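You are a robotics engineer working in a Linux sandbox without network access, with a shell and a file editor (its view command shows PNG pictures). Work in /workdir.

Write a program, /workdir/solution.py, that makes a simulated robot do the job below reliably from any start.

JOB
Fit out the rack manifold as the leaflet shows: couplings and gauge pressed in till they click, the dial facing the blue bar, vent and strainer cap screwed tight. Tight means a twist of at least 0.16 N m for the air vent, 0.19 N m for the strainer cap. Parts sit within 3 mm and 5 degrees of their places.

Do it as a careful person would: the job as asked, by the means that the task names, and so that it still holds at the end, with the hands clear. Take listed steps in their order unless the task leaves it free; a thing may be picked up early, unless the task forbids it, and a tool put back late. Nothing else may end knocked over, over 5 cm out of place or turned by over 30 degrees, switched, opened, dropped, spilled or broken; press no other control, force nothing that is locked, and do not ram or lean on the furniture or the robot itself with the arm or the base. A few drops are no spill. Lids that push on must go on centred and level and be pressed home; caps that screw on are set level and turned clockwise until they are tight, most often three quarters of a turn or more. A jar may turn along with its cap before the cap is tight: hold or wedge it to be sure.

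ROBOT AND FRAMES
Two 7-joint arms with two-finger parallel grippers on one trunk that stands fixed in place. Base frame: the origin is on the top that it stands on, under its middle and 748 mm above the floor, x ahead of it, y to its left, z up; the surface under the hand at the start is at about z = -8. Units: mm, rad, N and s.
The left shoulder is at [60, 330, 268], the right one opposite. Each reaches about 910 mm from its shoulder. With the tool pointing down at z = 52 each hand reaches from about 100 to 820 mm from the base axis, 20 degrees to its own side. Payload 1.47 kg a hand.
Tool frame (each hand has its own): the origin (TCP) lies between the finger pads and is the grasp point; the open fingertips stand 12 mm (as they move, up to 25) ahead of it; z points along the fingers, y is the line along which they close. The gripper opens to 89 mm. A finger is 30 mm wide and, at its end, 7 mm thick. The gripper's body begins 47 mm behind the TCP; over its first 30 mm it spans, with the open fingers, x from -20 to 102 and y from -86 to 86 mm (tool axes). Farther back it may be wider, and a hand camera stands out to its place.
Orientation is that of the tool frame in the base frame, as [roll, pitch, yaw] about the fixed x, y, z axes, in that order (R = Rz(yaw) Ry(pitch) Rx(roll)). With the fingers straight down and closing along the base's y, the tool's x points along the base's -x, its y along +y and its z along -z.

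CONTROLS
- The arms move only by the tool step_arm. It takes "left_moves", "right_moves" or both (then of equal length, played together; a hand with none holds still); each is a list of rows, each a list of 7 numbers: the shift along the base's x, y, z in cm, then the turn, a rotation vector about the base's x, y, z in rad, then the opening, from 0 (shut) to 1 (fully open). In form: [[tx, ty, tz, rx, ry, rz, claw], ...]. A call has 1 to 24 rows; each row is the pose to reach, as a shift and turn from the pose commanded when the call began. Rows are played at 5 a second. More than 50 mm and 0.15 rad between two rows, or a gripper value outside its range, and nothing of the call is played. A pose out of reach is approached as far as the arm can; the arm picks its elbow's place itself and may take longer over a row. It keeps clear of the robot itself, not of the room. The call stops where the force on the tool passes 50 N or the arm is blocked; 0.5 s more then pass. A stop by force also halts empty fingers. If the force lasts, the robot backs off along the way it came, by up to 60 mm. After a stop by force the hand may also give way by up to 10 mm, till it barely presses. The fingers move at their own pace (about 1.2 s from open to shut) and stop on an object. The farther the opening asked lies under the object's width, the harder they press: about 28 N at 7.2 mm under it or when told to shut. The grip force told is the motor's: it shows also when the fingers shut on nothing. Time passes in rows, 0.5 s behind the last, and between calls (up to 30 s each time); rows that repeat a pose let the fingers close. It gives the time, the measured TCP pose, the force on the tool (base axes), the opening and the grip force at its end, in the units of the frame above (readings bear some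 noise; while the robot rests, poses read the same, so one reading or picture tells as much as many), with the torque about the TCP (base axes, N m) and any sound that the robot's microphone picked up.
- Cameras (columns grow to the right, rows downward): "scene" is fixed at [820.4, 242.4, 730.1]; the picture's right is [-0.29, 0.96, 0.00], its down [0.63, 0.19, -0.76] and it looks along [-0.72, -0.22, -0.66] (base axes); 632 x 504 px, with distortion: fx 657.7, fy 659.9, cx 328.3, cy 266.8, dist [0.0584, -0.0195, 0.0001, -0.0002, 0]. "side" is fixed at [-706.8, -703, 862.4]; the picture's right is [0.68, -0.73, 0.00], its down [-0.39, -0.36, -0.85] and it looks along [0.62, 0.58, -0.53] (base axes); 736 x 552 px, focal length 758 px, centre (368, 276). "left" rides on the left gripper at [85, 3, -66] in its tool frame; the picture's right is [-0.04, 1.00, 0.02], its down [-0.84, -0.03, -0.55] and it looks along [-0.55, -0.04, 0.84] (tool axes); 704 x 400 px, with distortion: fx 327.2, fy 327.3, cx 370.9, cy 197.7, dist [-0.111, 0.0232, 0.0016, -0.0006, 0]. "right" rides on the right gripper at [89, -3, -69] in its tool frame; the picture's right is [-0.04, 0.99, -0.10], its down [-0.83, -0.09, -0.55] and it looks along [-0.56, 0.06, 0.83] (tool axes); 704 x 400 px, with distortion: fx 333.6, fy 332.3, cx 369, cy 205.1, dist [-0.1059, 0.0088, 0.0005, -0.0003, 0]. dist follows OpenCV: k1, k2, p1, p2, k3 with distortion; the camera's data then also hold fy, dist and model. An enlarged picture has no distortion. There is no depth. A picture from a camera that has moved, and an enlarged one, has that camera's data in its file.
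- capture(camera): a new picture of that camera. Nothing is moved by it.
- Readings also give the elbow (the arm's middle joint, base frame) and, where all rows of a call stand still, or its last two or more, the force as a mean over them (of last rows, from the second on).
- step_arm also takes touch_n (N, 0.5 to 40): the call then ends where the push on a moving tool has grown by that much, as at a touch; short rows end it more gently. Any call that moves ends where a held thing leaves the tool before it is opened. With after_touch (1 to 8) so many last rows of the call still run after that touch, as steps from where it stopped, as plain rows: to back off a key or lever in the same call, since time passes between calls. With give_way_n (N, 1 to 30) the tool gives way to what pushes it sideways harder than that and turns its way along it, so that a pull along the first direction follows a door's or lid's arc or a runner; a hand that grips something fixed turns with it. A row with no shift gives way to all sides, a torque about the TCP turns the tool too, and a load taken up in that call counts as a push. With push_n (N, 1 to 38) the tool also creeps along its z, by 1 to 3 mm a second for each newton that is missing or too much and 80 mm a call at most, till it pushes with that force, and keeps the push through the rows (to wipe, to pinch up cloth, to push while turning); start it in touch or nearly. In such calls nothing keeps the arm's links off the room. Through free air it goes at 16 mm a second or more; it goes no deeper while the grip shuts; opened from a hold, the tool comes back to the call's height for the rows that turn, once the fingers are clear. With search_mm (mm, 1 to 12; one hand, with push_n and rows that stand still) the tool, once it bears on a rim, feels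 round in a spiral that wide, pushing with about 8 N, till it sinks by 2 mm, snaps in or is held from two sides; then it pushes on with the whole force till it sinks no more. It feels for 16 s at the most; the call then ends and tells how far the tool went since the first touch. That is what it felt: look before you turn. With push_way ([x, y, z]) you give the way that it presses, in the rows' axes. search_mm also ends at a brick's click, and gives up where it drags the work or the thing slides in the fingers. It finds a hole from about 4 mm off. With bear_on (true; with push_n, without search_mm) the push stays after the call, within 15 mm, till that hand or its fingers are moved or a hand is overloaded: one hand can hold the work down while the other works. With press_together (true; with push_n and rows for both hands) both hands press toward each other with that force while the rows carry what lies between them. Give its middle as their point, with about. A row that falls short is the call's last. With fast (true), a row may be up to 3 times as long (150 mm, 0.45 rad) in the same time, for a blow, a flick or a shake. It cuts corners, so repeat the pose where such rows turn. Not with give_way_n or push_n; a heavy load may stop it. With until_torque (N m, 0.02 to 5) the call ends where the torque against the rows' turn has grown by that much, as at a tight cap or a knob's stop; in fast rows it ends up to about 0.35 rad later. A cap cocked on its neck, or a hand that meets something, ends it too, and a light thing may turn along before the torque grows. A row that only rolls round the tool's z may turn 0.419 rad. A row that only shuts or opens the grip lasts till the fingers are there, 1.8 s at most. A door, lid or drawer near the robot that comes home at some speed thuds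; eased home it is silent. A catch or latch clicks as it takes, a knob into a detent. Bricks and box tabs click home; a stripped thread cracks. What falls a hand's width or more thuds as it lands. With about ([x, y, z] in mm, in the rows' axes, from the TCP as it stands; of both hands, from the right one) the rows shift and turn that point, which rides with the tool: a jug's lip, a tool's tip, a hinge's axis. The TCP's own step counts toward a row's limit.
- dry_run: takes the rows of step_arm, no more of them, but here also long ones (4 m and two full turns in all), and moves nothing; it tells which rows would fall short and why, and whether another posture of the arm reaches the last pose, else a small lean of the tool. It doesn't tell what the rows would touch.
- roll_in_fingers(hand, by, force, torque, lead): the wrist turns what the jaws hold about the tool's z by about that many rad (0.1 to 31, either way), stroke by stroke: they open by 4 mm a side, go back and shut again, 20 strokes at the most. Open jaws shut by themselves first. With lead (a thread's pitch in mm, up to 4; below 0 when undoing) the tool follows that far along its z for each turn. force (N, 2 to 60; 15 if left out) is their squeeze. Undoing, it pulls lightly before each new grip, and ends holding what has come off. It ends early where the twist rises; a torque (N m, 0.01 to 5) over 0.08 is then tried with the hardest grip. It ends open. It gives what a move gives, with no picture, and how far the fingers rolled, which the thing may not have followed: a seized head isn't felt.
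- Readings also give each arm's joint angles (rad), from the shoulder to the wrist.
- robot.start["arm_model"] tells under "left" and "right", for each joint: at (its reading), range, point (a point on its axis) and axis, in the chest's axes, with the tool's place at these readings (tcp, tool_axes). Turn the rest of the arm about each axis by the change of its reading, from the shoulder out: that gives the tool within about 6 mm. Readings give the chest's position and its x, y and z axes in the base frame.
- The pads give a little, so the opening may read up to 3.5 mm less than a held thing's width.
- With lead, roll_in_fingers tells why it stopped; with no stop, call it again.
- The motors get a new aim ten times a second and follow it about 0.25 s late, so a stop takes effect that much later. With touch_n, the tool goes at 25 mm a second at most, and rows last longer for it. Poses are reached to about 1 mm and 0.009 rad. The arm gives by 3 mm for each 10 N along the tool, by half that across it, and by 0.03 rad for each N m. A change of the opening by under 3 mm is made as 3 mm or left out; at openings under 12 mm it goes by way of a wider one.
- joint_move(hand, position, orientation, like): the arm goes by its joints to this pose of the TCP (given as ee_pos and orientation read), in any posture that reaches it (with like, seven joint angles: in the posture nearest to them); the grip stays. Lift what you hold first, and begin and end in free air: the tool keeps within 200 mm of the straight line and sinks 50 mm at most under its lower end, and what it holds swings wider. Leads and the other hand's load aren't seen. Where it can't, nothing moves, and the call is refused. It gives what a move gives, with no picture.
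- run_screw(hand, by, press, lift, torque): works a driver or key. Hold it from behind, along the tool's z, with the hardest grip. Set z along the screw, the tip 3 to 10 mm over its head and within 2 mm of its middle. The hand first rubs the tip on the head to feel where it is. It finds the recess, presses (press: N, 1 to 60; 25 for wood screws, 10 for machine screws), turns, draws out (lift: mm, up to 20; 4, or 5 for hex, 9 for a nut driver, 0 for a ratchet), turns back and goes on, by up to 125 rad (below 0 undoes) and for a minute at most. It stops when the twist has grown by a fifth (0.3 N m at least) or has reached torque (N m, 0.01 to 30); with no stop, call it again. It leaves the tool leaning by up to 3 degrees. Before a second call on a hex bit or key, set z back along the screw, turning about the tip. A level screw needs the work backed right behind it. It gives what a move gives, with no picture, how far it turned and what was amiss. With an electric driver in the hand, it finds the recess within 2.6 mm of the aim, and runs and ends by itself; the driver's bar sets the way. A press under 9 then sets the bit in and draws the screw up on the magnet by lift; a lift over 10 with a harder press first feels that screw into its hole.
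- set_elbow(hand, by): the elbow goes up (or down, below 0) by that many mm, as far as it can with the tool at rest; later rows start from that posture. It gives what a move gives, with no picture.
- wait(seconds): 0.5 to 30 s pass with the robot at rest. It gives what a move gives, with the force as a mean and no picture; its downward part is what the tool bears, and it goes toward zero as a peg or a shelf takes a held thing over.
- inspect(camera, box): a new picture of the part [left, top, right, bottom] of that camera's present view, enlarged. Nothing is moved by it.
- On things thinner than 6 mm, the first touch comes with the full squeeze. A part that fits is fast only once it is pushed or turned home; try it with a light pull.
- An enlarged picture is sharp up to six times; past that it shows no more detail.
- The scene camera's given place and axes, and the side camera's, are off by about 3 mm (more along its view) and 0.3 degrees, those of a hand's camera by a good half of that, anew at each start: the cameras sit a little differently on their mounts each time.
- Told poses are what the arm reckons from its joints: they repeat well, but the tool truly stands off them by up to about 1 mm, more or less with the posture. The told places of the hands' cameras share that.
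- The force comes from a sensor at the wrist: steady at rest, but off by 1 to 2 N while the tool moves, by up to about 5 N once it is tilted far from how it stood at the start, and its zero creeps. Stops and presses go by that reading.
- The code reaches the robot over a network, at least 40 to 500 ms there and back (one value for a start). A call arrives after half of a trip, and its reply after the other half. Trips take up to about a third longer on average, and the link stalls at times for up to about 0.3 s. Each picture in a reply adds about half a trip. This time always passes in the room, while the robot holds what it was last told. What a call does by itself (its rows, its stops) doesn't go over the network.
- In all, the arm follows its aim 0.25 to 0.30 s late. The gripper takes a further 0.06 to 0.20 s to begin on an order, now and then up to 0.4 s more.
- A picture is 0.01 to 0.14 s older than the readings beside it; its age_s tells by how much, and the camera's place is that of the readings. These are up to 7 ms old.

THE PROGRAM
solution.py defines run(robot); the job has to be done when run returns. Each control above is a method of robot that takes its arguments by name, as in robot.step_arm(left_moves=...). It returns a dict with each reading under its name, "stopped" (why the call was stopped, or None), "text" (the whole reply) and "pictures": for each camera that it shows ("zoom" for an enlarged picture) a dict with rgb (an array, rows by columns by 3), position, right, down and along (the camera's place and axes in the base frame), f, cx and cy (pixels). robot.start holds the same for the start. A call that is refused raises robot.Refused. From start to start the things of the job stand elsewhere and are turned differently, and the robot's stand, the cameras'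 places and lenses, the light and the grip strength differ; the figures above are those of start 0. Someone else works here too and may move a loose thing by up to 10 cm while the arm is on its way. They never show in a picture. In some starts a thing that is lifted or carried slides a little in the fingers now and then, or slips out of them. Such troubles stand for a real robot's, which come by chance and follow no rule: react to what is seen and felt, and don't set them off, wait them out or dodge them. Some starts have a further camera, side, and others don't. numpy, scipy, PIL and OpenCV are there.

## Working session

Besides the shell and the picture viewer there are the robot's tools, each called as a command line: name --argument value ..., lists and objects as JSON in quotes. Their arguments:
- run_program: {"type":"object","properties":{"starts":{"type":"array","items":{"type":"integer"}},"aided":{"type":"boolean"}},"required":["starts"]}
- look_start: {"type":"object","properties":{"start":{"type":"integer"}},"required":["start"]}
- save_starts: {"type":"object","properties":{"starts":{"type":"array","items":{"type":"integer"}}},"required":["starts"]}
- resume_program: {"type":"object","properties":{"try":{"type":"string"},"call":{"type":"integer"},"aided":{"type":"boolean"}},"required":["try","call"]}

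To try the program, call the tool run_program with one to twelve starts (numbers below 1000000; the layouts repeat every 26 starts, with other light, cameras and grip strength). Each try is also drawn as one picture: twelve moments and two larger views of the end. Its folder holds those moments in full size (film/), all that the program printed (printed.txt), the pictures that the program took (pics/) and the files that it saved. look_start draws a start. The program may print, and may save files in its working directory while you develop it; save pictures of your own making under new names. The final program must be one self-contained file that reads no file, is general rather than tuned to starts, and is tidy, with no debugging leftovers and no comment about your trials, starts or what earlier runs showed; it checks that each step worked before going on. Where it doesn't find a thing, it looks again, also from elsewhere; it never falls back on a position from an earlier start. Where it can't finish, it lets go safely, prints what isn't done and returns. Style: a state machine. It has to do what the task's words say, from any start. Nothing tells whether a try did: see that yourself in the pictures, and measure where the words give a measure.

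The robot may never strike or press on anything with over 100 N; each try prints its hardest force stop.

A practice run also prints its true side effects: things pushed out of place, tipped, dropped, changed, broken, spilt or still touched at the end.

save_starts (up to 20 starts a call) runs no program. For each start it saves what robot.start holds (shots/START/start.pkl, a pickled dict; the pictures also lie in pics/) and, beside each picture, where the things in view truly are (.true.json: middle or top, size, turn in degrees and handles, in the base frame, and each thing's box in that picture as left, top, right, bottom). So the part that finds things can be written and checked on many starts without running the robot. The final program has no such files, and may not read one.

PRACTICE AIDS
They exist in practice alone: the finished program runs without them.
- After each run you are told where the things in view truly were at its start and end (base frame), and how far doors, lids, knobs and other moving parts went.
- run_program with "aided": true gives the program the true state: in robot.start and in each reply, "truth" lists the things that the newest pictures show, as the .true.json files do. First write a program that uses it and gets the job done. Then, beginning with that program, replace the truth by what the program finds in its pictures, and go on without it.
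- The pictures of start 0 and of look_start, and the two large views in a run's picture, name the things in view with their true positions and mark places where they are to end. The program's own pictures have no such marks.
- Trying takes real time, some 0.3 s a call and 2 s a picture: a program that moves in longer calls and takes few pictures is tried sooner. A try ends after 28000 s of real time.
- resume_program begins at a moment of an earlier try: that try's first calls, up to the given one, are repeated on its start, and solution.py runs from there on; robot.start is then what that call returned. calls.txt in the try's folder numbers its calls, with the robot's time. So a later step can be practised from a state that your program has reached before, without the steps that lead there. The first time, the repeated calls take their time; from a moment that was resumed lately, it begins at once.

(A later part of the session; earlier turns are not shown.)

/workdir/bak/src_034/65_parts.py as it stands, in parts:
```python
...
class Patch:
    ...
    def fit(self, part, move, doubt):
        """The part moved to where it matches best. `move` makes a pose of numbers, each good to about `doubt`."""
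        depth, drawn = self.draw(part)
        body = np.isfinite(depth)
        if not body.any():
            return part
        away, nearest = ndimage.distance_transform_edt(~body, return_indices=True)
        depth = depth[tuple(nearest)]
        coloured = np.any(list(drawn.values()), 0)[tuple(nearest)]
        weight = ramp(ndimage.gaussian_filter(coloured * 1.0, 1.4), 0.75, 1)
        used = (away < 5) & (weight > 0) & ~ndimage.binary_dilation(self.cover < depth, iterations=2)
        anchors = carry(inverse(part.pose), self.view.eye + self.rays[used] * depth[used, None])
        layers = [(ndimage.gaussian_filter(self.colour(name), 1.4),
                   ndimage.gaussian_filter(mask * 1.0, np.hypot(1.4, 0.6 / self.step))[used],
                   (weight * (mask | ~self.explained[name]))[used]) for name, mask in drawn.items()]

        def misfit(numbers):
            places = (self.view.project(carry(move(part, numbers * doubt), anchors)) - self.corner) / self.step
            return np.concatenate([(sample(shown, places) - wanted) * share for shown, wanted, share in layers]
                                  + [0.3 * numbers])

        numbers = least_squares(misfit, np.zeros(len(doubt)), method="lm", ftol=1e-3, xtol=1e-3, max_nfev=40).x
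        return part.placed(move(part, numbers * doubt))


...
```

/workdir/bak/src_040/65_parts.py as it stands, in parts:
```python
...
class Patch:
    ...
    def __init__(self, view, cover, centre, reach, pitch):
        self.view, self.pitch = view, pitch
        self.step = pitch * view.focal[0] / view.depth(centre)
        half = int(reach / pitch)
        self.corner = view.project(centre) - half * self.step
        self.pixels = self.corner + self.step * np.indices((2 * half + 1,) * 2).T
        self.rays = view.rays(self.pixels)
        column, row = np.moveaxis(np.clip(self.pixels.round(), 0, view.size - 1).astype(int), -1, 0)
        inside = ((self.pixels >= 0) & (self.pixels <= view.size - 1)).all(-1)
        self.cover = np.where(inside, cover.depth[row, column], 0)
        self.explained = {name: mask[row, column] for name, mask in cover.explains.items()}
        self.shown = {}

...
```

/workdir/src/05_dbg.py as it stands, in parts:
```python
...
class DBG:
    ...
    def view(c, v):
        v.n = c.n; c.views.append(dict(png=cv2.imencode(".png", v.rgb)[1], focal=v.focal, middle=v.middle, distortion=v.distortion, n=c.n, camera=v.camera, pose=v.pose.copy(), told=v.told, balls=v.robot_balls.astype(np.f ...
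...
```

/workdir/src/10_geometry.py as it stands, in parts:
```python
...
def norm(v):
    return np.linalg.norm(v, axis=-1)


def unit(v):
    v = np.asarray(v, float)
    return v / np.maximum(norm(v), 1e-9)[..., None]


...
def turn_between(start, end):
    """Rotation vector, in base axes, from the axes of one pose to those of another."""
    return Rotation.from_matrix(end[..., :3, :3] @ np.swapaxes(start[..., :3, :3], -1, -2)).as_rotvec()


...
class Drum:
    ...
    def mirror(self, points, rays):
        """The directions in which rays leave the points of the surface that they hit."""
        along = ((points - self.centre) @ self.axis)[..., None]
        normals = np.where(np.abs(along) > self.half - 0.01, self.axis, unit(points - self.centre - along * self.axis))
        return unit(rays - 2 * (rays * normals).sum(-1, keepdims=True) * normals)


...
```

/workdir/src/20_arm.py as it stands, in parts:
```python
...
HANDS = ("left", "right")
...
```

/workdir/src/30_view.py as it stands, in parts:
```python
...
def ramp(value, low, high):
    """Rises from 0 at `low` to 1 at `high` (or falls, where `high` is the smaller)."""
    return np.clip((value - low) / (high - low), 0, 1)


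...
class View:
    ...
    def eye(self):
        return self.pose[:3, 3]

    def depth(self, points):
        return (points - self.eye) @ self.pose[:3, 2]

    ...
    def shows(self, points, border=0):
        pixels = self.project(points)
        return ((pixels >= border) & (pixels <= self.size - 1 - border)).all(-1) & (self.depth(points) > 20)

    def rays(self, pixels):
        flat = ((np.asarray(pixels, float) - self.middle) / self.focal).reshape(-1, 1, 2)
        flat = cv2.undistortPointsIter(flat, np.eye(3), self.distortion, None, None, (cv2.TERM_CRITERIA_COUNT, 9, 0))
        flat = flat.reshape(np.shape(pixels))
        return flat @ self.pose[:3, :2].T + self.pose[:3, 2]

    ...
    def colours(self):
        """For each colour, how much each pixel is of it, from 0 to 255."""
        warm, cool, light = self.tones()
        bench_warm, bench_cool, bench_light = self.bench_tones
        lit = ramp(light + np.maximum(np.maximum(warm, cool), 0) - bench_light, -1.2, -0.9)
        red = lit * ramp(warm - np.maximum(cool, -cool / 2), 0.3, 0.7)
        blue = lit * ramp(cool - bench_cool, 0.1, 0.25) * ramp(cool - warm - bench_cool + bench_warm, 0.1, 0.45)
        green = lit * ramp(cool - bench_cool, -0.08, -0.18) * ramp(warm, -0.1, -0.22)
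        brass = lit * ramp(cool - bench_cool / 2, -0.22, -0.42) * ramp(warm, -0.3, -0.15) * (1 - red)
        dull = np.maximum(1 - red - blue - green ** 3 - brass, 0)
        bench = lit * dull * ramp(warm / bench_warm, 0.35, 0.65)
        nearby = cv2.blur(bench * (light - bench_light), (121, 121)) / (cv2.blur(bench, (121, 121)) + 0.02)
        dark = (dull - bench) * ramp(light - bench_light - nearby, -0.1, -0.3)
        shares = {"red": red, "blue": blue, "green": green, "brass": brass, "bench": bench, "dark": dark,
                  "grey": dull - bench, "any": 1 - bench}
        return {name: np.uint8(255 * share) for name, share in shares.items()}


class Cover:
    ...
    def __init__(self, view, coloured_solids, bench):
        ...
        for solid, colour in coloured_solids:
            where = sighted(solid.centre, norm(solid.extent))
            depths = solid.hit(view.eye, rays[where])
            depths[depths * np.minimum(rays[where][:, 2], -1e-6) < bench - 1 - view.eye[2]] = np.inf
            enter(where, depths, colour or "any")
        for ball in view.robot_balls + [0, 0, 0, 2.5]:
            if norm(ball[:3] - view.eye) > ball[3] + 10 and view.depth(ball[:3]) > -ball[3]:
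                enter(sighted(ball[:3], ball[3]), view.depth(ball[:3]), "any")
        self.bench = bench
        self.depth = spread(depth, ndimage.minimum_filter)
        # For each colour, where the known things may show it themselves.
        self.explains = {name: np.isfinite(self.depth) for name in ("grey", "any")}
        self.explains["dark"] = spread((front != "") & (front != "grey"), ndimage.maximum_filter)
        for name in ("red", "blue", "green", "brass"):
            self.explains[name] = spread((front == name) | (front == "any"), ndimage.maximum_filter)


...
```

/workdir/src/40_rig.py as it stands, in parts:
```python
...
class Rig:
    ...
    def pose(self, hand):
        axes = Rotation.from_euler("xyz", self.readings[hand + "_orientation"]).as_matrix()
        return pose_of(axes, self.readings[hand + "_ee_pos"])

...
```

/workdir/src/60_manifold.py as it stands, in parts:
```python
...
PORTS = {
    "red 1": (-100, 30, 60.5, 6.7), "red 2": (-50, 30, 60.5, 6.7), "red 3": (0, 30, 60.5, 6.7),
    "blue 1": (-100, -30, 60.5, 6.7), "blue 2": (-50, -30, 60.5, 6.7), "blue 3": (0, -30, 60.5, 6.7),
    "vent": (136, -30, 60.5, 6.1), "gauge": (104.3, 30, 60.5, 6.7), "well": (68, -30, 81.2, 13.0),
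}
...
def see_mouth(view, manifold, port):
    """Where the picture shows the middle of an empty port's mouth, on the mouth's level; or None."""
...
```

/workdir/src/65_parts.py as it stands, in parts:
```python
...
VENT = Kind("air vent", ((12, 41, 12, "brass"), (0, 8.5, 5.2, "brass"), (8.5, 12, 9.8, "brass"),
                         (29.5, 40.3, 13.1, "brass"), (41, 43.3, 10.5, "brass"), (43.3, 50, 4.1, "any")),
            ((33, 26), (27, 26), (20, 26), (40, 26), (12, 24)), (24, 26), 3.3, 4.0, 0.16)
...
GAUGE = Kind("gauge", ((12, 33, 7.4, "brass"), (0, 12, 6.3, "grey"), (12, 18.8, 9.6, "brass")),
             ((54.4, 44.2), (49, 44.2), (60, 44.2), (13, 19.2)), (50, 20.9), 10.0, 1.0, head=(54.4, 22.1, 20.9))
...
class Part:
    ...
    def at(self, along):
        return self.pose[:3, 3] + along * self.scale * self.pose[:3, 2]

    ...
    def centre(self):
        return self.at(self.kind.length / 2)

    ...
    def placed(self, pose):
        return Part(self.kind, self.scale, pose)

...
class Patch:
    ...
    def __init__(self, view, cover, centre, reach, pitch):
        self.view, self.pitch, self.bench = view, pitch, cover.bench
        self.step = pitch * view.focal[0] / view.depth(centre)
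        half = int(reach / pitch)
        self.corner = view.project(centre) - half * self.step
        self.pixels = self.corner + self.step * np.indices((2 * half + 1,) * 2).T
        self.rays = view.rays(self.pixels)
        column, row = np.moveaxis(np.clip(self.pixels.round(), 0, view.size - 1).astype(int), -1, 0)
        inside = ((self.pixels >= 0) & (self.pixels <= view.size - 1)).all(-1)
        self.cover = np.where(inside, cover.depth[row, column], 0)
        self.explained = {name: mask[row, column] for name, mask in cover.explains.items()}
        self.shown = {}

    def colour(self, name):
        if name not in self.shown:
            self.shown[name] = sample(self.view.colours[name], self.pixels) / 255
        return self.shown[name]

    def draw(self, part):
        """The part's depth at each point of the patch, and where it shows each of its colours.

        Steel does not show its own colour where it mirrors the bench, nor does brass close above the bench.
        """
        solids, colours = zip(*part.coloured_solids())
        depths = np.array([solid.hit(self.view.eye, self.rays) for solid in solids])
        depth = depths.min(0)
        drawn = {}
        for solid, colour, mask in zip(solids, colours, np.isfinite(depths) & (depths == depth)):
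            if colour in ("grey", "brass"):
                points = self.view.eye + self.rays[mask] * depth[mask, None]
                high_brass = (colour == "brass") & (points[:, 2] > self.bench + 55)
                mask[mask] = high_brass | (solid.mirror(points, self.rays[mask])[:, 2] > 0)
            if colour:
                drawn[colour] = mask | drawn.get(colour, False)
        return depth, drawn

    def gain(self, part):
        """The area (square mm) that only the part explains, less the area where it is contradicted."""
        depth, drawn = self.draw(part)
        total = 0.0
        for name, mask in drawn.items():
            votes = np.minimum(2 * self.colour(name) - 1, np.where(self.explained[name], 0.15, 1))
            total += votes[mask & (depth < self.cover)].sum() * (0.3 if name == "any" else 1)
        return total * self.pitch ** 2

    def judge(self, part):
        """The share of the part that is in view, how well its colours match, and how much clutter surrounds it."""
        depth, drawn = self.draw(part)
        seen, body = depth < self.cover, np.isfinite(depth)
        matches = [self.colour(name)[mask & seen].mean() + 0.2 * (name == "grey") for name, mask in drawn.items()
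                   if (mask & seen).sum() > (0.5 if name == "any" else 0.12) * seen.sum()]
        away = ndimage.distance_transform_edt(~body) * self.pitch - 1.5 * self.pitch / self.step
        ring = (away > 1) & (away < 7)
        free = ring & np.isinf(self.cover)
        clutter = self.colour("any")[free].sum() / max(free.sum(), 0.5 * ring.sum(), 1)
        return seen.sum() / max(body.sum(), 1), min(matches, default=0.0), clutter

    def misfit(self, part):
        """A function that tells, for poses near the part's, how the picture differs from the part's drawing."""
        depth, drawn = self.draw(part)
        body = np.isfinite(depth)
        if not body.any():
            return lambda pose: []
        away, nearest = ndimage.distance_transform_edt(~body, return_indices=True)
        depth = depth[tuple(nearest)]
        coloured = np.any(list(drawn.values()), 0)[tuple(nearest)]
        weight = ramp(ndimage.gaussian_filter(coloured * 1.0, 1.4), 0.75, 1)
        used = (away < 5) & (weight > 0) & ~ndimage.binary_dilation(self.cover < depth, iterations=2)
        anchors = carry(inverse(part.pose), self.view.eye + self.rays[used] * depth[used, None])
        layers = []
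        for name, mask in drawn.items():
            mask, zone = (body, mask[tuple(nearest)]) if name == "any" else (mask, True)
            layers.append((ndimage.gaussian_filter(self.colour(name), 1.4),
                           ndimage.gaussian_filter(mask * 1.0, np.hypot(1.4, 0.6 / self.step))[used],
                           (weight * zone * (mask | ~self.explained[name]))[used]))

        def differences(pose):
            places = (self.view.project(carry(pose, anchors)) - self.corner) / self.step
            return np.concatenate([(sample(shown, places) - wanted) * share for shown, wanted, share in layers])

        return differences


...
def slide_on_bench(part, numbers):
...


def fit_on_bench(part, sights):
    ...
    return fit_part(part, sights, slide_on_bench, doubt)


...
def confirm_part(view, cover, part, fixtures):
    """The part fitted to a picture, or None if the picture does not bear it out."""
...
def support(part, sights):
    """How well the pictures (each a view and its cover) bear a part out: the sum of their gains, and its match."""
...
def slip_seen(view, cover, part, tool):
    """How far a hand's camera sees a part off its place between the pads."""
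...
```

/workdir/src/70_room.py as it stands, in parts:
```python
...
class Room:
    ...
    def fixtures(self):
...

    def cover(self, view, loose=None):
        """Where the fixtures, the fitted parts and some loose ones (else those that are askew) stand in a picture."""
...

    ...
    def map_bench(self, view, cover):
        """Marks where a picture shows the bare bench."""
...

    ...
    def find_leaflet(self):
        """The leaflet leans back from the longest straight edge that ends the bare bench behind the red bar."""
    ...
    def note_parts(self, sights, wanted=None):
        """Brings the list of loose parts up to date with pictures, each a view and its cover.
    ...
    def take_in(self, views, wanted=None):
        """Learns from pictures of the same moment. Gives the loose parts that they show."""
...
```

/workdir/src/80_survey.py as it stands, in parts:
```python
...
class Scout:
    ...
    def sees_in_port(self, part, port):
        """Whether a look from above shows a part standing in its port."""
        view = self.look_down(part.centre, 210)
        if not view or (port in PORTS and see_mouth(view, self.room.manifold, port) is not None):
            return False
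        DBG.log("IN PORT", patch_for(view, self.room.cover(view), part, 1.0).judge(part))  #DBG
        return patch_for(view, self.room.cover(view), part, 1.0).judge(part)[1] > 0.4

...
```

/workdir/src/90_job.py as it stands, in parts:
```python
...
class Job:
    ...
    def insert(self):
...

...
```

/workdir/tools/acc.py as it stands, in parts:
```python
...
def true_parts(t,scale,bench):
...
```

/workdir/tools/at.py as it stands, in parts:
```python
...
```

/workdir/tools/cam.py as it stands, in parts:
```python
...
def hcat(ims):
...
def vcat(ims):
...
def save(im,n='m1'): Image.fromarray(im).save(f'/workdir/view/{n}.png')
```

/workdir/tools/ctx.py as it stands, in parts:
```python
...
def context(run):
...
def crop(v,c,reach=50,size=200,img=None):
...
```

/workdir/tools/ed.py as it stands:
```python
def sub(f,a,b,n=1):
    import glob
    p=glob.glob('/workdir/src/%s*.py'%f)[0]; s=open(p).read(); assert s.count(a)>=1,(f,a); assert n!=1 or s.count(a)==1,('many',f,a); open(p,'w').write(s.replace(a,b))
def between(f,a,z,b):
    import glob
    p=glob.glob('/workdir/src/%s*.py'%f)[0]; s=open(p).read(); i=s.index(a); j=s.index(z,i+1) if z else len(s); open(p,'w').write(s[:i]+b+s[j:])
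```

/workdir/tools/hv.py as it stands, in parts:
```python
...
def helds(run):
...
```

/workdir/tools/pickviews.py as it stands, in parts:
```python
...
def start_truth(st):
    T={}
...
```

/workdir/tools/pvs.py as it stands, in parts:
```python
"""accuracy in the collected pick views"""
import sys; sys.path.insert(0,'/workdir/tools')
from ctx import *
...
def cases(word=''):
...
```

```bash
cd /workdir; cat > tools/pfit.py <<'E'
import sys; sys.path.insert(0,'/workdir/tools')
from pvs import *
E={}; rng=np.random.default_rng(0)
for w in sys.argv[1:]:
  for c,v,room,p in cases(w):
    if c['st']==246 and p.kind is VENT: continue
    cov=room.cover(v); el=np.degrees(np.arcsin(unit(v.eye-p.centre)[2]))
    for k in range(2):
        f=confirm_part(v,cov,p.placed(slide_on_bench(p,rng.normal(0,1,3)*[2.5,2.5,.1])),room.fixtures())
        if f is None: print('none',c['st'],c['n'],p.kind.name); continue
        e=(f.centre-p.centre)@p.pose[:3,:3]; E.setdefault((p.kind.name,p.rest,'high' if el>50 else 'low'),[]).append([*e,turn_between(p.pose,f.pose)[2]*57.3,*f.marks[:4]])
for k,e in sorted(E.items()):
    e=np.array(e); print(k,len(e),'mean',e[:,:4].mean(0),'sd',e[:,:4].std(0),'max',np.abs(e[:,:4]).max(0),'marks',e[:,4:].min(0))
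E
echo chamfers only; python3 tools/pfit.py vent gauge; cat > /tmp/e.py <<'E'
import sys; sys.path.insert(0,'/workdir/tools')
from ed import *
sub('30','''        green = lit * ramp(cool - bench_cool, -0.08, -0.18) * ramp(warm, -0.1, -0.22)
        brass = lit * ramp(cool - bench_cool / 2, -0.22, -0.42) * ramp(warm, -0.3, -0.15) * (1 - red)
''','''        brass = lit * ramp(cool - bench_cool / 2, -0.22, -0.42) * ramp(warm - cool, 0.25, 0.55) * (1 - red)
        green = lit * ramp(cool - bench_cool, -0.08, -0.18) * ramp(warm, -0.1, -0.22) * (1 - brass)
''')
sub('65','''        Steel does not show its own colour where it mirrors the bench, nor does brass close above the bench.
''','''        Steel does not show its own colour where it mirrors the bench.
''')
sub('65','''            if colour in ("grey", "brass"):
                points = self.view.eye + self.rays[mask] * depth[mask, None]
                high_brass = (colour == "brass") & (points[:, 2] > self.bench + 55)
                mask[mask] = high_brass | (solid.mirror(points, self.rays[mask])[:, 2] > 0)
''','''            if colour == "grey":
                points = self.view.eye + self.rays[mask] * depth[mask, None]
                mask[mask] = solid.mirror(points, self.rays[mask])[:, 2] > 0
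''')
sub('65','self.view, self.pitch, self.bench = view, pitch, cover.bench','self.view, self.pitch = view, pitch')
sub('30','''        self.bench = bench
        self.depth''','''        self.depth''')
E
python3 /tmp/e.py; echo new brass; python3 tools/pfit.py vent gauge; sed -i 's/(43.3, 50, 4.1, "any")/(43.3, 50, 4.1, "dark")/' src/65_parts.py; echo dark nipple;  python3 tools/pfit.py vent
```

```text
chamfers only
none 240 506 air vent
none 240 506 air vent
('air vent', 'lying', 'high') 42 mean [ 0.    0.21 -0.28  0.16] sd [0.   0.73 0.57 0.77] max [0.   1.99 1.68 2.5 ] marks [  0.83   0.96   0.   555.32]
('air vent', 'lying', 'low') 38 mean [ 0.    0.29  0.12 -0.12] sd [0.   0.51 0.87 2.35] max [0.   1.3  2.48 9.83] marks [  1.     0.92   0.   323.61]
('gauge', 'lying', 'high') 46 mean [ 0.    0.4   0.18 -0.1 ] sd [0.   0.74 0.56 1.26] max [0.   2.96 1.32 3.59] marks [   0.95    0.81    0.   1331.65]
('gauge', 'lying', 'low') 26 mean [ 0.   -0.05  0.77  0.1 ] sd [0.   0.59 0.9  0.59] max [0.   1.54 1.91 2.18] marks [  1.     1.18   0.   635.17]
('gauge', 'standing', 'high') 4 mean [ 0.9   0.88  0.   -0.06] sd [0.2  3.71 0.   0.29] max [1.13 5.89 0.   0.51] marks [  1.     1.18   0.02 873.69]
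new brass
none 240 506 air vent
none 240 506 air vent
('air vent', 'lying', 'high') 42 mean [ 0.    0.16 -0.22  0.16] sd [0.   0.62 0.71 0.38] max [0.   1.57 2.07 1.07] marks [  0.86   0.88   0.   775.02]
('air vent', 'lying', 'low') 38 mean [ 0.    0.17 -0.39 -0.01] sd [0.   0.47 0.68 0.49] max [0.   1.1  1.55 1.26] marks [  1.     0.81   0.   545.97]
('gauge', 'lying', 'high') 46 mean [ 0.    0.39  0.2  -0.17] sd [0.   0.66 0.48 0.57] max [0.   2.83 1.15 1.28] marks [   0.95    0.64    0.   1395.84]
('gauge', 'lying', 'low') 26 mean [ 0.   -0.02  0.61  0.21] sd [0.   0.5  0.88 0.44] max [0.   1.34 2.32 0.91] marks [  1.     0.69   0.   649.78]
('gauge', 'standing', 'high') 4 mean [ 0.96 -1.5   0.    0.08] sd [0.16 1.19 0.   0.21] max [1.13 2.7  0.   0.3 ] marks [  1.     1.18   0.   885.91]
dark nipple
none 240 506 air vent
none 240 506 air vent
('air vent', 'lying', 'high') 42 mean [ 0.    0.19 -0.27  0.22] sd [0.   0.63 0.84 0.78] max [0.   1.57 2.63 3.14] marks [  0.84   0.88   0.   783.39]
('air vent', 'lying', 'low') 38 mean [ 0.    0.18 -0.49 -0.06] sd [0.   0.47 0.78 0.52] max [0.   1.13 2.03 1.24] marks [  1.     0.81   0.   622.66]
```

```bash
cd /workdir; cat > /tmp/e.py <<'E'
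import sys; sys.path.insert(0,'/workdir/tools')
from ed import *
sub('30','''        lit = ramp(light + np.maximum(np.maximum(warm, cool), 0) - bench_light, -1.2, -0.9)
''','''        brightness = light + np.maximum(np.maximum(warm, cool), 0) - bench_light
        lit, dimly_lit = ramp(brightness, -1.2, -0.9), ramp(brightness, -1.5, -1.2)
''')
sub('30','''        brass = lit * ramp(cool - bench_cool / 2, -0.22, -0.42) * ramp(warm - cool, 0.25, 0.55) * (1 - red)
''','''        brass = dimly_lit * ramp(cool - bench_cool / 2, -0.22, -0.42) * ramp(warm - cool, 0.25, 0.55) * (1 - reddish)
''')
sub('30','''        red = lit * ramp(warm - np.maximum(cool, -cool / 2), 0.3, 0.7)
''','''        reddish = ramp(warm - np.maximum(cool, -cool / 2), 0.3, 0.7)
        red = lit * reddish
''')
sub('65','''.sum() * (0.3 if name == "any" else 1)''','.sum()')
sub('65','''(0.5 if name == "any" else 0.12)''','0.12')
between('65','''        layers = []
        for name, mask in drawn.items():
            mask, zone''','''
        def differences''','''        layers = [(ndimage.gaussian_filter(self.colour(name), 1.4),
                   ndimage.gaussian_filter(mask * 1.0, np.hypot(1.4, 0.6 / self.step))[used],
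                   (weight * (mask | ~self.explained[name]))[used]) for name, mask in drawn.items()]
''')
sub('80','''        if not view or (port in PORTS and see_mouth(view, self.room.manifold, port) is not None):
            return False
''','''        # From above, the gauge is as grey as the bar under it; only the open mouth tells that it is missing.
        if not view or (part.kind is GAUGE and see_mouth(view, self.room.manifold, port) is not None):
            return False
''')
E
python3 /tmp/e.py; python3 tools/pfit.py vent gauge strainer; sed -n 1,40p tools/hall2.py; ls runs | tr '\n' ' ' | cut -c1-3000
```

```text
none 240 506 air vent
none 240 506 air vent
('air vent', 'lying', 'high') 42 mean [ 0.    0.18 -0.1   0.22] sd [0.   0.63 0.65 0.59] max [0.   1.56 1.72 2.54] marks [  0.84   0.92   0.   788.76]
('air vent', 'lying', 'low') 38 mean [ 0.    0.19 -0.07  0.03] sd [0.   0.46 0.61 0.43] max [0.   1.11 1.59 0.73] marks [  1.     0.85   0.   682.24]
('gauge', 'lying', 'high') 46 mean [ 0.    0.37  0.21 -0.24] sd [0.   0.66 0.48 0.49] max [0.   2.83 1.18 1.04] marks [   0.95    0.73    0.   1397.57]
('gauge', 'lying', 'low') 26 mean [ 0.   -0.02  0.6   0.24] sd [0.   0.52 0.83 0.44] max [0.   1.34 1.81 0.91] marks [  1.     0.88   0.   778.43]
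('gauge', 'standing', 'high') 4 mean [ 0.96 -1.5   0.    0.08] sd [0.16 1.19 0.   0.21] max [1.13 2.7  0.   0.3 ] marks [  1.     1.18   0.   885.91]
('strainer', 'standing', 'high') 72 mean [-0.13  0.04 -0.    0.8 ] sd [0.67 0.56 0.   5.82] max [ 1.26  1.21  0.   14.17] marks [  0.67   0.79   0.   339.33]
('strainer', 'standing', 'low') 2 mean [ 1.31  2.3   0.   -5.36] sd [0.   0.   0.   1.88] max [1.31 2.3  0.   7.24] marks [  1.     0.87   0.05 388.47]
('strainer cap', 'standing', 'high') 62 mean [-0.08 -0.18 -0.   -0.39] sd [0.58 1.09 0.   5.04] max [ 1.52  3.74  0.   13.7 ] marks [   0.66    0.85    0.   1190.18]
('strainer cap', 'standing', 'low') 12 mean [-0.53  0.02  0.    0.95] sd [1.08 1.76 0.   5.93] max [ 1.89  2.61  0.   10.91] marks [   1.      0.9     0.   1318.61]
import sys; sys.path.insert(0,'/workdir/tools')
from hv import *
rng=np.random.default_rng(0)
for run in sys.argv[1:]:
    for n,v,room,p,T in helds(run):
        cov=room.cover(v); S=[(v,cov)]; ac=unit(np.cross(T[:3,1],p.centre-v.eye))
        d,m=slip_seen(v,cov,p,T)
        if abs(d)>2.8: print('REAL',run,n['n'],p.kind.name[:8],'%.1f'%d,np.round([likeness(p,S),likeness(p.placed(shifted(p.pose,d*ac)),S)]))
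        if m and rng.random()<0.35:
            s=rng.choice([-6,6]); q=p.placed(shifted(p.pose,(d-s)*ac)); d2,m2=slip_seen(v,cov,q,T)
            print('SYN',p.kind.name[:3]+p.kind.name[-3:],'%d %.1f %.2f'%(s,d2,likeness(q,S)/likeness(q.placed(shifted(q.pose,d2*ac)),S)))
003_start0 005_start0 006_start0 007_start0 008_start0 009_start0 010_start0 011_start0 012_start0 013_start0 014_start0 015_start0 016_start0 017_start0 018_start0 019_start0 020_start0 021_start0 022_start0 023_start0 024_start0 025_start105 025_start107 025_start108 025_start110 025_start111 025_start115 025_start117 025_start119 025_start120 025_start123 025_start125 025_start129 026_start130 026_start136 026_start141 027_start131 027_start132 027_start133 027_start134 027_start135 027_start137 027_start138 027_start139 027_start140 027_start142 027_start143 027_start144 028_start145 028_start146 028_start147 028_start148 028_start149 028_start150 028_start151 028_start152 028_start153 028_start154 028_start155 029_start2 030_start14 030_start5 031_start5 032_start0 033_start1 033_start17 033_start24 034_start160 034_start165 035_start182 035_start183 035_start184 035_start185 036_start186 036_start187 036_start188 036_start189 036_start190 036_start191 037_start192 037_start193 037_start194 038_start195 038_start196 038_start197 039_start195 039_start197 040_start218 040_start219 040_start220 041_start187 041_start220 042_start221 042_start222 042_start223 042_start224 043_start225 043_start226 043_start227 043_start228 043_start229 043_start230 043_start231 043_start232 043_start233 044_start234 044_start235 044_start236 044_start237 044_start238 044_start239 044_start240 044_start241 044_start242 044_start243 044_start244 044_start245 045_start246 045_start247 045_start248 045_start249 045_start250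 045_start251 045_start252 045_start253 045_start254 045_start255 045_start256 045_start260 
```

```bash
cd /workdir; cat tools/hv.py | head -30; cat > tools/surv.py <<'E'
"""survey regression"""
import sys; sys.path.insert(0,'/workdir/tools')
from pickviews import *
DBG.off='quiet'
for d in sorted(sum([glob.glob('/workdir/runs/%s*'%a) for a in sys.argv[1:]],[])):
    run=d.split('/')[-1]; st=int(run.split('start')[1]); T=[t for t in start_truth(st) if t['name'] in KN]
    vs,no,room=context(run); n=[x for x in no if x['tag']=='room'][0]['n']; hv=[v for v in vs if v.n<=n and v.camera in HANDS]
    for v in hv:
        if v.eye[2]>340: room.map_bench(v,room.cover(v))
    room.find_leaflet(); room.take_in(hv); left=list(room.loose); errs=[]; miss=[]
    for t in T:
        c=[p for p in left if NAME[p.kind.name]==t['name'] and norm(p.centre-t['centre'])<25]
        if c: left.remove(c[0]); tp=true_parts(t,room.manifold.scale,room.bench); errs.append((round(max(norm(c[0].at(a)-tp.at(a)) for a in (0,tp.kind.length)),1),t['name'][:4]))
        else: miss.append((t['name'],t['centre']))
    print(st,len(T),'worst',[(float(a),b) for a,b in sorted(errs)[-2:]],'MISS' if miss else '',miss or '','EXTRA' if left else '',[(p.kind.name,p.centre.round().tolist()) for p in left] or '',flush=True)
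E
(timeout 560 python3 tools/surv.py 042 043 045_start24 > /tmp/s1.txt 2>&1 &) ; timeout 560 python3 tools/surv.py 044 045_start25 > /tmp/s2.txt 2>&1; sleep 5; cat /tmp/s1.txt /tmp/s2.txt | cut -c1-220
```

```text
"""hv.py RUN:N ... : held part views, with the colour masks"""
import sys; sys.path.insert(0,'/workdir/tools')
from ctx import *
def helds(run):
    vs,no=views(g,run); r=[n for n in no if n['tag']=='check'][0]; M=Manifold(*r['numbers']); room=Room(Rig(Fake(2))); room.set_manifold(M); V={v.n:v for v in vs}
    for b in r['leaflet']: B=Box.__new__(Box); B.__dict__.update(b); room.leaflet.append(B)
    for v in vs: v.bench_tones=r['tones'][v.camera]
    for n in no:
        if n['tag']!='held': continue
        v=V[n['n']]; K=[k for k in KINDS if k.name==n['kind']][0]; p=Part(K,M.scale,n['pose']); room.in_ports={k:Part(STEPS[k],M.scale,q) for k,q in n['ports'].items()}
        yield n,v,room,p,n['tool']
if __name__=='__main__':
  rows=[]
  for a in sys.argv[1:]:
    run,k=a.split(':')
    for n,v,room,p,T in helds(run):
        if str(n['n']) not in k.split(','): continue
        cov=room.cover(v); P=patch_for(v,cov,p,0.4); d,dr=P.draw(p)
        im=np.dstack([sample(v.rgb[...,k],P.pixels) for k in range(3)]); c=p.kind.mark[0]; im=np.uint8(255*(im/255.)**.7)
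        ims=[im, np.dstack([np.uint8(255*P.colour(c))]*3), np.dstack([np.uint8(255*dr[c]),np.uint8(255*np.isfinite(d)),np.uint8(255*(d<P.cover))])]
        rows.append(hcat([cv2.resize(i,(190,190)) for i in ims])); print(run,n['n'],n['what'],np.round(slip_seen(v,cov,p,T),2))
  save(vcat([hcat(rows[i:i+2]) for i in range(0,len(rows),2)]))
221 10 worst [(1.8, 'red '), (1.9, 'red ')]    
222 10 worst [(2.3, 'mesh'), (2.7, 'stra')]    
223 10 worst [(2.4, 'red '), (2.6, 'blue')]    
224 10 worst [(2.2, 'stra'), (2.6, 'red ')]    
225 10 worst [(1.9, 'red '), (2.0, 'red ')]    
226 10 worst [(1.2, 'red '), (1.3, 'red ')]    
227 10 worst [(2.6, 'stra'), (2.9, 'air ')]    
228 10 worst [(1.2, 'push'), (1.5, 'red ')]    
229 10 worst [(2.4, 'stra'), (2.9, 'blue')]    
230 10 worst [(1.7, 'blue'), (2.0, 'red ')]    
231 10 worst [(1.5, 'stra'), (2.3, 'mesh')]    
232 10 worst [(1.4, 'blue'), (1.7, 'red ')]    
233 10 worst [(2.1, 'stra'), (2.4, 'mesh')]    
234 10 worst [(2.7, 'blue'), (5.5, 'red ')]    
235 10 worst [(1.4, 'blue'), (1.6, 'red ')]    
236 10 worst [(1.1, 'red '), (2.1, 'blue')]    
237 10 worst [(1.2, 'red '), (1.4, 'red ')]    
238 10 worst [(1.6, 'air '), (2.2, 'stra')]    
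239 10 worst [(39.9, 'red '), (40.6, 'red ')]    
240 10 worst [(2.0, 'red '), (2.2, 'red ')]    
241 10 worst [(1.9, 'stra'), (2.2, 'red ')]    
242 10 worst [(41.5, 'red '), (42.0, 'red ')]    
243 10 worst [(1.4, 'blue'), (1.5, 'stra')]    
244 10 worst [(2.5, 'mesh'), (3.0, 'push')]    
245 10 worst [(1.8, 'red '), (2.7, 'push')]    
250 10 worst [(1.8, 'blue'), (2.5, 'push')]    
251 10 worst [(2.4, 'stra'), (2.6, 'blue')]    
```

```bash
cd /workdir; grep -h 'PLAN red\|UNSEEN' runs/044_start242/log.txt runs/044_start239/log.txt | cut -c1-110; rm -f view/*; cat > /tmp/a.py <<'E'
import sys; sys.path.insert(0,'/workdir/tools')
from pickviews import *
DBG.off='quiet'; rows=[]
for run in ('044_start239','044_start242'):
    st=int(run.split('start')[1]); T=[t for t in start_truth(st) if 'red' in t['name']]
    vs,no,room=context(run); n=[x for x in no if x['tag']=='room'][0]['n']; hv=[v for v in vs if v.n<=n and v.camera in HANDS]; S=[(v,room.cover(v)) for v in hv]
    room.note_parts(S)
    for t in T:
        tp=true_parts(t,room.manifold.scale,room.bench); p=min(room.loose,key=lambda p:norm(p.centre-tp.centre))
        if norm(p.at(0)-tp.at(0))<8: continue
        print(st,t['centre'],t['tilt'],p.rest,p.centre,support(p,S),support(tp,S),support(fit_on_bench(tp,[s for s in S if s[0].shows(tp.centre)]),S))
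        rows.append(hcat([crop(v,tp.centre,55,150) for v in hv if v.shows(tp.centre)][:8]))
save(vcat(rows))
E
python3 /tmp/a.py; ls view
```

```text
[61 144s cpu78 real476] PLAN red coupling [461.9    2.28   3.3 ] lying left red 1 cost 2.5 z [-0.94  0.   -0.3
[110 238s cpu88 real569] PLAN red coupling [370.29 -33.56   3.3 ] lying right None cost 6.47 z [-0.94  0.    0
[133 291s cpu92 real614] PLAN red coupling [439.77  40.39   3.3 ] lying left red 2 cost 3.02 z [-0.82  0.   -0
[189 396s cpu101 real700] PLAN red coupling [307.92 -23.31   3.3 ] lying right None cost 8.95 z [-0.94 -0.34  
[218 452s cpu132 real796] PLAN red coupling [301.69 -19.82   3.3 ] lying right None cost 11.33 z [-0.99 -0.11 
[222 486s cpu139 real825] PLAN red coupling [302.56 -17.97   3.3 ] lying right None cost 9.82 z [-1.  0.  0.] 
[243 522s cpu170 real893] PLAN red coupling [301.67 -19.94   3.3 ] lying left None cost 11.36 z [-1.   -0.01  
[264 592s cpu174 real943] PLAN red coupling [439.99  39.79   3.3 ] lying left red 3 cost 2.94 z [-0.82  0.   -
[58 153s cpu77 real476] PLAN red coupling [166.15  25.33   2.43] lying left red 1 cost 2.36 z [-0.82  0.   -0.
[106 261s cpu81 real567] PLAN red coupling [ 435.43 -343.4     2.43] lying right red 2 cost 2.42 z [-0.82  0. 
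[144 336s cpu84 real633] PLAN red coupling [ 252.51 -155.61    2.43] lying right red 3 cost 8.5 z [-0.92 -0.21
239 [436.0, -344.0, 2.0] 90 lying [ 435.53 -343.89    2.43] (np.float64(6132.663970588234), np.float64(0.8019802125985257)) (np.float64(-5724.070588235295), np.float64(0.1506039663477611)) (np.float64(6151.422794117647), np.float64(0.800170992425488))
239 [252.0, -155.0, 2.0] 90 lying [ 252.28 -155.64    2.43] (np.float64(6177.54705882353), np.float64(0.8323126261412211)) (np.float64(-4879.738235294118), np.float64(0.21263485853662875)) (np.float64(6230.567647058823), np.float64(0.8310892987719075))
242 [306.0, -24.0, 3.0] 90 lying [305.16 -23.88   3.3 ] (np.float64(5516.966911764705), np.float64(0.9327007219678872)) (np.float64(-1579.6632352941176), np.float64(0.35164495432100384)) (np.float64(2522.1727941176473), np.float64(0.6644675728011247))
242 [371.0, -33.0, 3.0] 90 lying [370.14 -33.58   3.3 ] (np.float64(6269.631617647059), np.float64(0.880921921715814)) (np.float64(-4874.117647058823), np.float64(0.21234343666733613)) (np.float64(4.663235294117641), np.float64(0.2736713163009626))
m1.png
```

```bash
cd /workdir; cat > /tmp/a.py <<'E'
import sys; sys.path.insert(0,'/workdir/tools')
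from hv import *
out={}
for d in sorted(glob.glob('/workdir/runs/04[2345]*')):
    run=d.split('/')[-1]
    for n,v,room,p,T in helds(run):
        if p.kind not in (VENT,GAUGE): continue
        out.setdefault(p.kind.name,[]).append('%s:%s>%.1f'%(run[-3:],n['what'][5:],slip_seen(v,room.cover(v),p,T)))
for k,o in out.items(): print(k,' '.join(o))
E
python3 /tmp/a.py; cat tools/stray2.py | head -40
```

```text
air vent 221:0.0>-1.1 221:-1.4>-1.0 222:0.0>-0.4 222:0.0>0.1 223:-0.4>0.0 223:-0.3>-0.1 224:-1.8>-1.5 224:-1.9>-1.7 225:0.0>0.0 225:-0.8>-1.4 226:-1.7>-1.5 226:-2.0>-1.7 227:0.0>-1.6 227:0.0>-1.7 228:-1.8>-1.6 228:-2.3>-2.2 229:0.0>0.0 229:-0.6>-0.4 230:-0.2>0.0 230:0.0>0.0 231:1.1>0.0 231:0.2>0.0 232:0.0>-0.9 232:0.0>0.0 233:0.0>-0.9 233:0.0>-0.6 234:-1.2>-0.9 234:-0.8>-0.4 235:-0.7>-0.5 235:-1.1>-0.9 236:0.0>-1.3 236:-2.6>-2.0 237:-0.6>-0.5 237:-0.7>-0.5 238:0.0>0.0 238:0.0>1.5 240:1.0>-0.6 240:0.1>-0.8 241:-2.1>-1.6 241:-1.9>-1.4 242:0.5>0.0 242:-1.7>-1.0 243:0.0>0.0 243:-0.6>-0.9 244:0.0>0.0 244:-0.6>-0.5 245:0.0>-1.7 245:0.0>-1.3 246:-1.8>-1.5 246:0.0>0.0 247:0.0>0.0 247:-1.1>-0.6 248:0.9>-0.4 248:0.0>-0.3 249:0.0>-1.1 249:-1.4>-1.2 250:-0.7>-0.4 250:0.0>0.0 252:0.0>0.0 252:6.9>0.0 252:-1.2>-0.9 252:-1.2>-1.0 253:-1.1>0.0 253:0.0>0.0 254:-0.1>-0.0 254:-0.0>0.0 255:-2.7>-2.5 255:-2.6>-2.2 256:-1.0>0.0 256:0.4>0.0 260:-1.5>-2.0 260:0.0>-1.6
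gauge 221:0.0>0.0 221:0.0>0.0 222:0.3>0.3 222:-0.9>-0.9 223:-0.3>-0.3 223:0.0>0.0 224:0.0>0.0 224:0.0>0.0 225:0.0>0.0 225:0.0>0.0 226:0.0>0.0 226:0.4>0.4 227:0.0>0.0 227:0.0>0.0 228:-1.3>-1.2 228:-0.4>-0.4 229:0.0>0.0 229:0.0>0.0 230:-0.3>-0.3 230:0.0>0.0 231:0.0>0.9 231:0.1>0.0 232:0.0>0.0 232:0.0>0.0 233:0.0>0.0 233:0.0>0.0 234:0.0>0.0 234:0.0>0.0 235:1.4>1.5 235:1.4>1.4 236:-0.3>-0.2 236:-0.8>-0.9 237:0.0>0.0 237:-0.6>-0.7 238:1.2>1.3 238:1.2>1.1 239:0.0>0.1 239:-0.1>-0.1 240:0.0>0.0 240:0.0>0.0 241:0.0>0.0 241:0.0>0.0 242:0.0>0.0 242:-0.4>-0.4 243:0.0>0.0 243:0.0>0.0 244:-0.3>-0.3 244:0.0>0.0 245:-2.7>-2.5 245:-1.9>-1.9 246:-9.1>-9.1 246:0.0>0.0 246:0.0>0.0 247:0.0>0.0 247:-0.9>-1.0 248:0.0>0.0 248:0.0>0.0 249:-0.3>-0.2 249:-0.7>0.0 250:0.0>0.0 250:0.0>0.0 251:0.7>0.7 251:1.2>1.2 252:-0.9>-1.0 252:-0.9>-0.9 253:0.0>0.0 253:0.0>0.0 254:-0.5>-0.5 254:0.0>0.0 255:0.0>-0.1 255:0.1>0.1 256:0.8>0.8 256:1.1>1.1 260:0.0>0.0 260:0.0>0.0
from loc import *
def old(no,n): return [c for c in no if c['tag']=='check' and c['n']<n['n']][-1]
for run,n,vs,room,ck in cases([r.split('/')[-1] for a in sys.argv[2:] for r in sorted(glob.glob('/workdir/runs/'+a+'*'))]):
    if (n['kind']=='strainer cap')!=(sys.argv[1]=='cap'): continue
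    restore(room,ck); t=n['truth']; K=KN[t['name']]; c=np.array(t['centre']); T=[x for v in vs for x in v.truth]; L=[]; DBG.log=lambda *a:L.append(a); DBG.off='quiet'
    room.loose=[p for p in room.loose if (p.kind is not K or any(norm(p.centre-x['centre'])<8 for x in T)) and norm(p.centre-c)>15]; room.map_unknown(); room.carried=[]
    room.carried=[Part(k,1,np.eye(4)) for k in KINDS if k is not K for _ in range(room.lacking(k))]
    p=room.note_stray(K,n.get('place',np.r_[c[:2]+[20,-15],room.bench]),vs); s=[l for l in L if l[0]=='STRAY']
    print(run[:3],run[-3:],n['n'],K.name[:5],t['tilt'],*((p.rest,int(np.degrees(np.arccos(np.clip(p.pose[2,2],-1,1)))),'%.1f'%norm(p.centre-c)) if p else ['NONE',[l[1:] for l in L if l[0]=='CREDIBLE']]),*((int(s[0][4]),s[0][5],round(s[0][6])) if s else ()),flush=True)
```

```bash
cd /workdir; rm -f view/*; grep 'HELD.*vent' runs/045_start252/log.txt runs/045_start246/log.txt | cut -c1-100; python3 tools/hv.py 045_start252:574,577 045_start246:475,478,863 045_start255:614,617; ls view
```

```text
runs/045_start252/log.txt:[574 1245s cpu211 real1402] HELD slip 0.0 air vent [279.56 170.42 151.  ]
runs/045_start252/log.txt:[577 1251s cpu211 real1407] HELD slip 6.9 air vent [278.24 170.4   92.29]
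runs/045_start252/log.txt:[599 1300s cpu215 real1447] HELD slip -1.2 air vent [279.18 170.31 150.9 ]
runs/045_start252/log.txt:[602 1305s cpu216 real1452] HELD slip -1.2 air vent [278.41 171.21  92.57]
runs/045_start246/log.txt:[475 1029s cpu153 real1241] HELD slip -1.8 air vent [ 315.   -288.91  148.
runs/045_start246/log.txt:[478 1034s cpu154 real1246] HELD slip 0.0 air vent [ 315.78 -289.06   88.7
045_start252 574 slip 0.0 0.0
045_start252 577 slip 6.9 0.0
045_start246 475 slip -1.8 -1.51
045_start246 478 slip 0.0 0.0
045_start246 863 slip -9.1 -9.13
m1.png
```

View /workdir/view/m1.png

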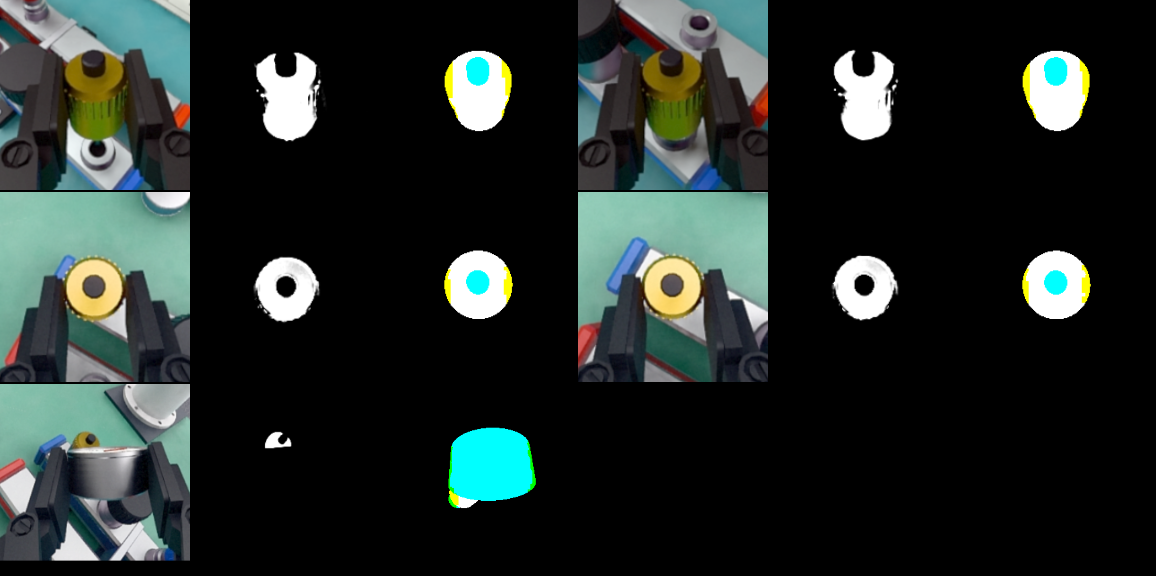

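```bash
cd /workdir; python3 tools/at.py 045_start247 312 322 170 q | cut -c1-170; python3 tools/at.py 045_start253 472 482 170 q; grep -c 'NoWay' runs/04[234]*/log.txt | grep -v ':0'
```

```text
[313] . joint l [435.5 224.7 151.9] F [1.4 -0.6 -0.8] w 0.0 22.3 q [ 0.61 0.07 -0.05 2.24 -0.56 1.23 2.52]
[314] STATE choose blue 3
[314] PLAN blue coupling [205.11 285.43 7.32] lying right blue 3 cost 6.07 z [-0.94 0. -0.34] x [ 0.34 0. -0.94] open 30.71
[314] STATE pick blue 3
[315] . r [-276.9 -450.0 537.0] F [0.0 0.2 0.0] w 29.4 0.1 q [-2.7 -0.25 -0.07 1.4 -0.02 1.9 0.02]
[316] . joint l [293.6 679.3 341.5] F [0.6 0.1 -0.3] w 0.0 22.8 q [-0.74 -0.09 -0.08 1.82 -0.28 1.57 1.26]
[317] . joint l [-149.8 619.9 536.3] F [0.1 0.1 -0.2] w 0.0 22.5 q [-2.12 -0.25 -0.06 1.4 -0.02 1.9 0.02]
[317] SETBACK NoWay no room for the right arm
[317] STATE recover blue 3
[318] . r [-276.9 -449.9 537.0] F [0.0 0.4 -0.2] w 29.4 0.1 q [-2.7 -0.25 -0.07 1.4 -0.02 1.9 0.02]
[318] STATE choose blue 3
[318] PLAN blue coupling [205.11 285.43 7.32] lying left blue 3 cost 7.86 z [-0.94 0. -0.34] x [ 0.34 0. -0.94] open 30.71
[318] STATE pick blue 3
[319] . l [-149.7 619.8 536.4] F [0.0 0.1 -0.3] w 30.7 0.0 q [-2.12 -0.25 -0.06 1.4 -0.02 1.9 0.02]
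[320] . joint l [303.2 542.7 328.9] F [-0.2 0.2 -0.2] w 30.7 0.0 q [-1.12 -0.47 0.29 2.16 0.15 1.54 1.32]
[321] . joint l [220.5 273.8 96.1] F [1.0 0.1 -0.5] w 30.7 0.2 q [-0.19 -0.71 0.7 2.92 0.34 1.18 2.6 ]
[322] TRUE blue coupling [204.4 285.62 7.32]
[472] . joint r [320.6 223.3 286.9] F [-0.1 -0.1 0.2] w 54.3 0.1 q [ 0.84 0.53 0.43 1.2 -0.22 1.46 -1.12]
[473] . joint r [617.1 -246.6 362.2] F [0.3 -0.1 0.5] w 54.3 0.0 q [-0.05 0.33 0.3 1.25 -0.16 1.57 -0.84]
[474] . joint r [399.3 -702.3 430.9] F [-0.7 -0.2 0.5] w 54.3 0.0 q [-0.93 0.14 0.16 1.3 -0.1 1.68 -0.56]
[475] . joint r [-44.8 -751.3 490.7] F [-0.7 0.3 0.6] w 54.3 0.1 q [-1.88 -0.06 0.1 1.35 -0.05 1.79 -0.28]
[476] . joint r [-276.9 -450.6 536.2] F [-0.2 0.1 0.6] w 54.3 0.0 q [-2.69 -0.25 -0.08 1.4 -0.02 1.9 0.02]
[476] SETBACK NoWay no clear way for the left arm
[476] STATE recover vent
[477] . l [-150.3 619.2 536.6] F [0.3 -0.5 -0.5] w 44.9 0.0 q [-2.11 -0.25 -0.06 1.4 -0.02 1.9 0.02]
[477] STATE choose vent
[477] PLAN air vent [54.44 96.66 12.39] lying left vent cost 8.03 z [-0.92 -0.21 -0.34] x [ 0.33 0.07 -0.94] open 44.89
[477] STATE pick vent
[477] SETBACK NoWay no clear way for the left arm
[477] STATE recover vent
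[478] . l [-150.3 619.2 536.6] F [-0.1 -0.6 -0.4] w 44.9 0.2 q [-2.11 -0.25 -0.06 1.4 -0.02 1.9 0.02]
[478] STATE choose vent
[478] PLAN air vent [54.44 96.66 12.39] lying right None cost 5.73 z [-0.82 0. 0.57] x [-0.57 0. -0.82] open 44.89
[478] STATE pick vent
[479] . r [-276.9 -450.5 536.4] F [-0.3 -0.1 0.5] w 45.2 0.2 q [-2.69 -0.25 -0.08 1.4 -0.02 1.9 0.02]
[480] . joint r [18.6 -718.3 472.1] F [-0.1 -0.2 0.6] w 45.2 0.1 q [-1.86 -0.13 0.13 1.46 0.06 1.86 0.22]
[481] . joint r [403.7 -556.9 404.0] F [-0.3 -0.2 0.8] w 45.2 0.1 q [-1.25 -0.03 0.56 1.54 0.15 1.82 0.4 ]
[482] . joint r [430.0 -126.8 343.9] F [0.0 -0.3 0.6] w 45.2 0.1 q [-0.14 0.09 0.51 1.61 0.22 1.78 0.61]
runs/042_start221/log.txt:2
```

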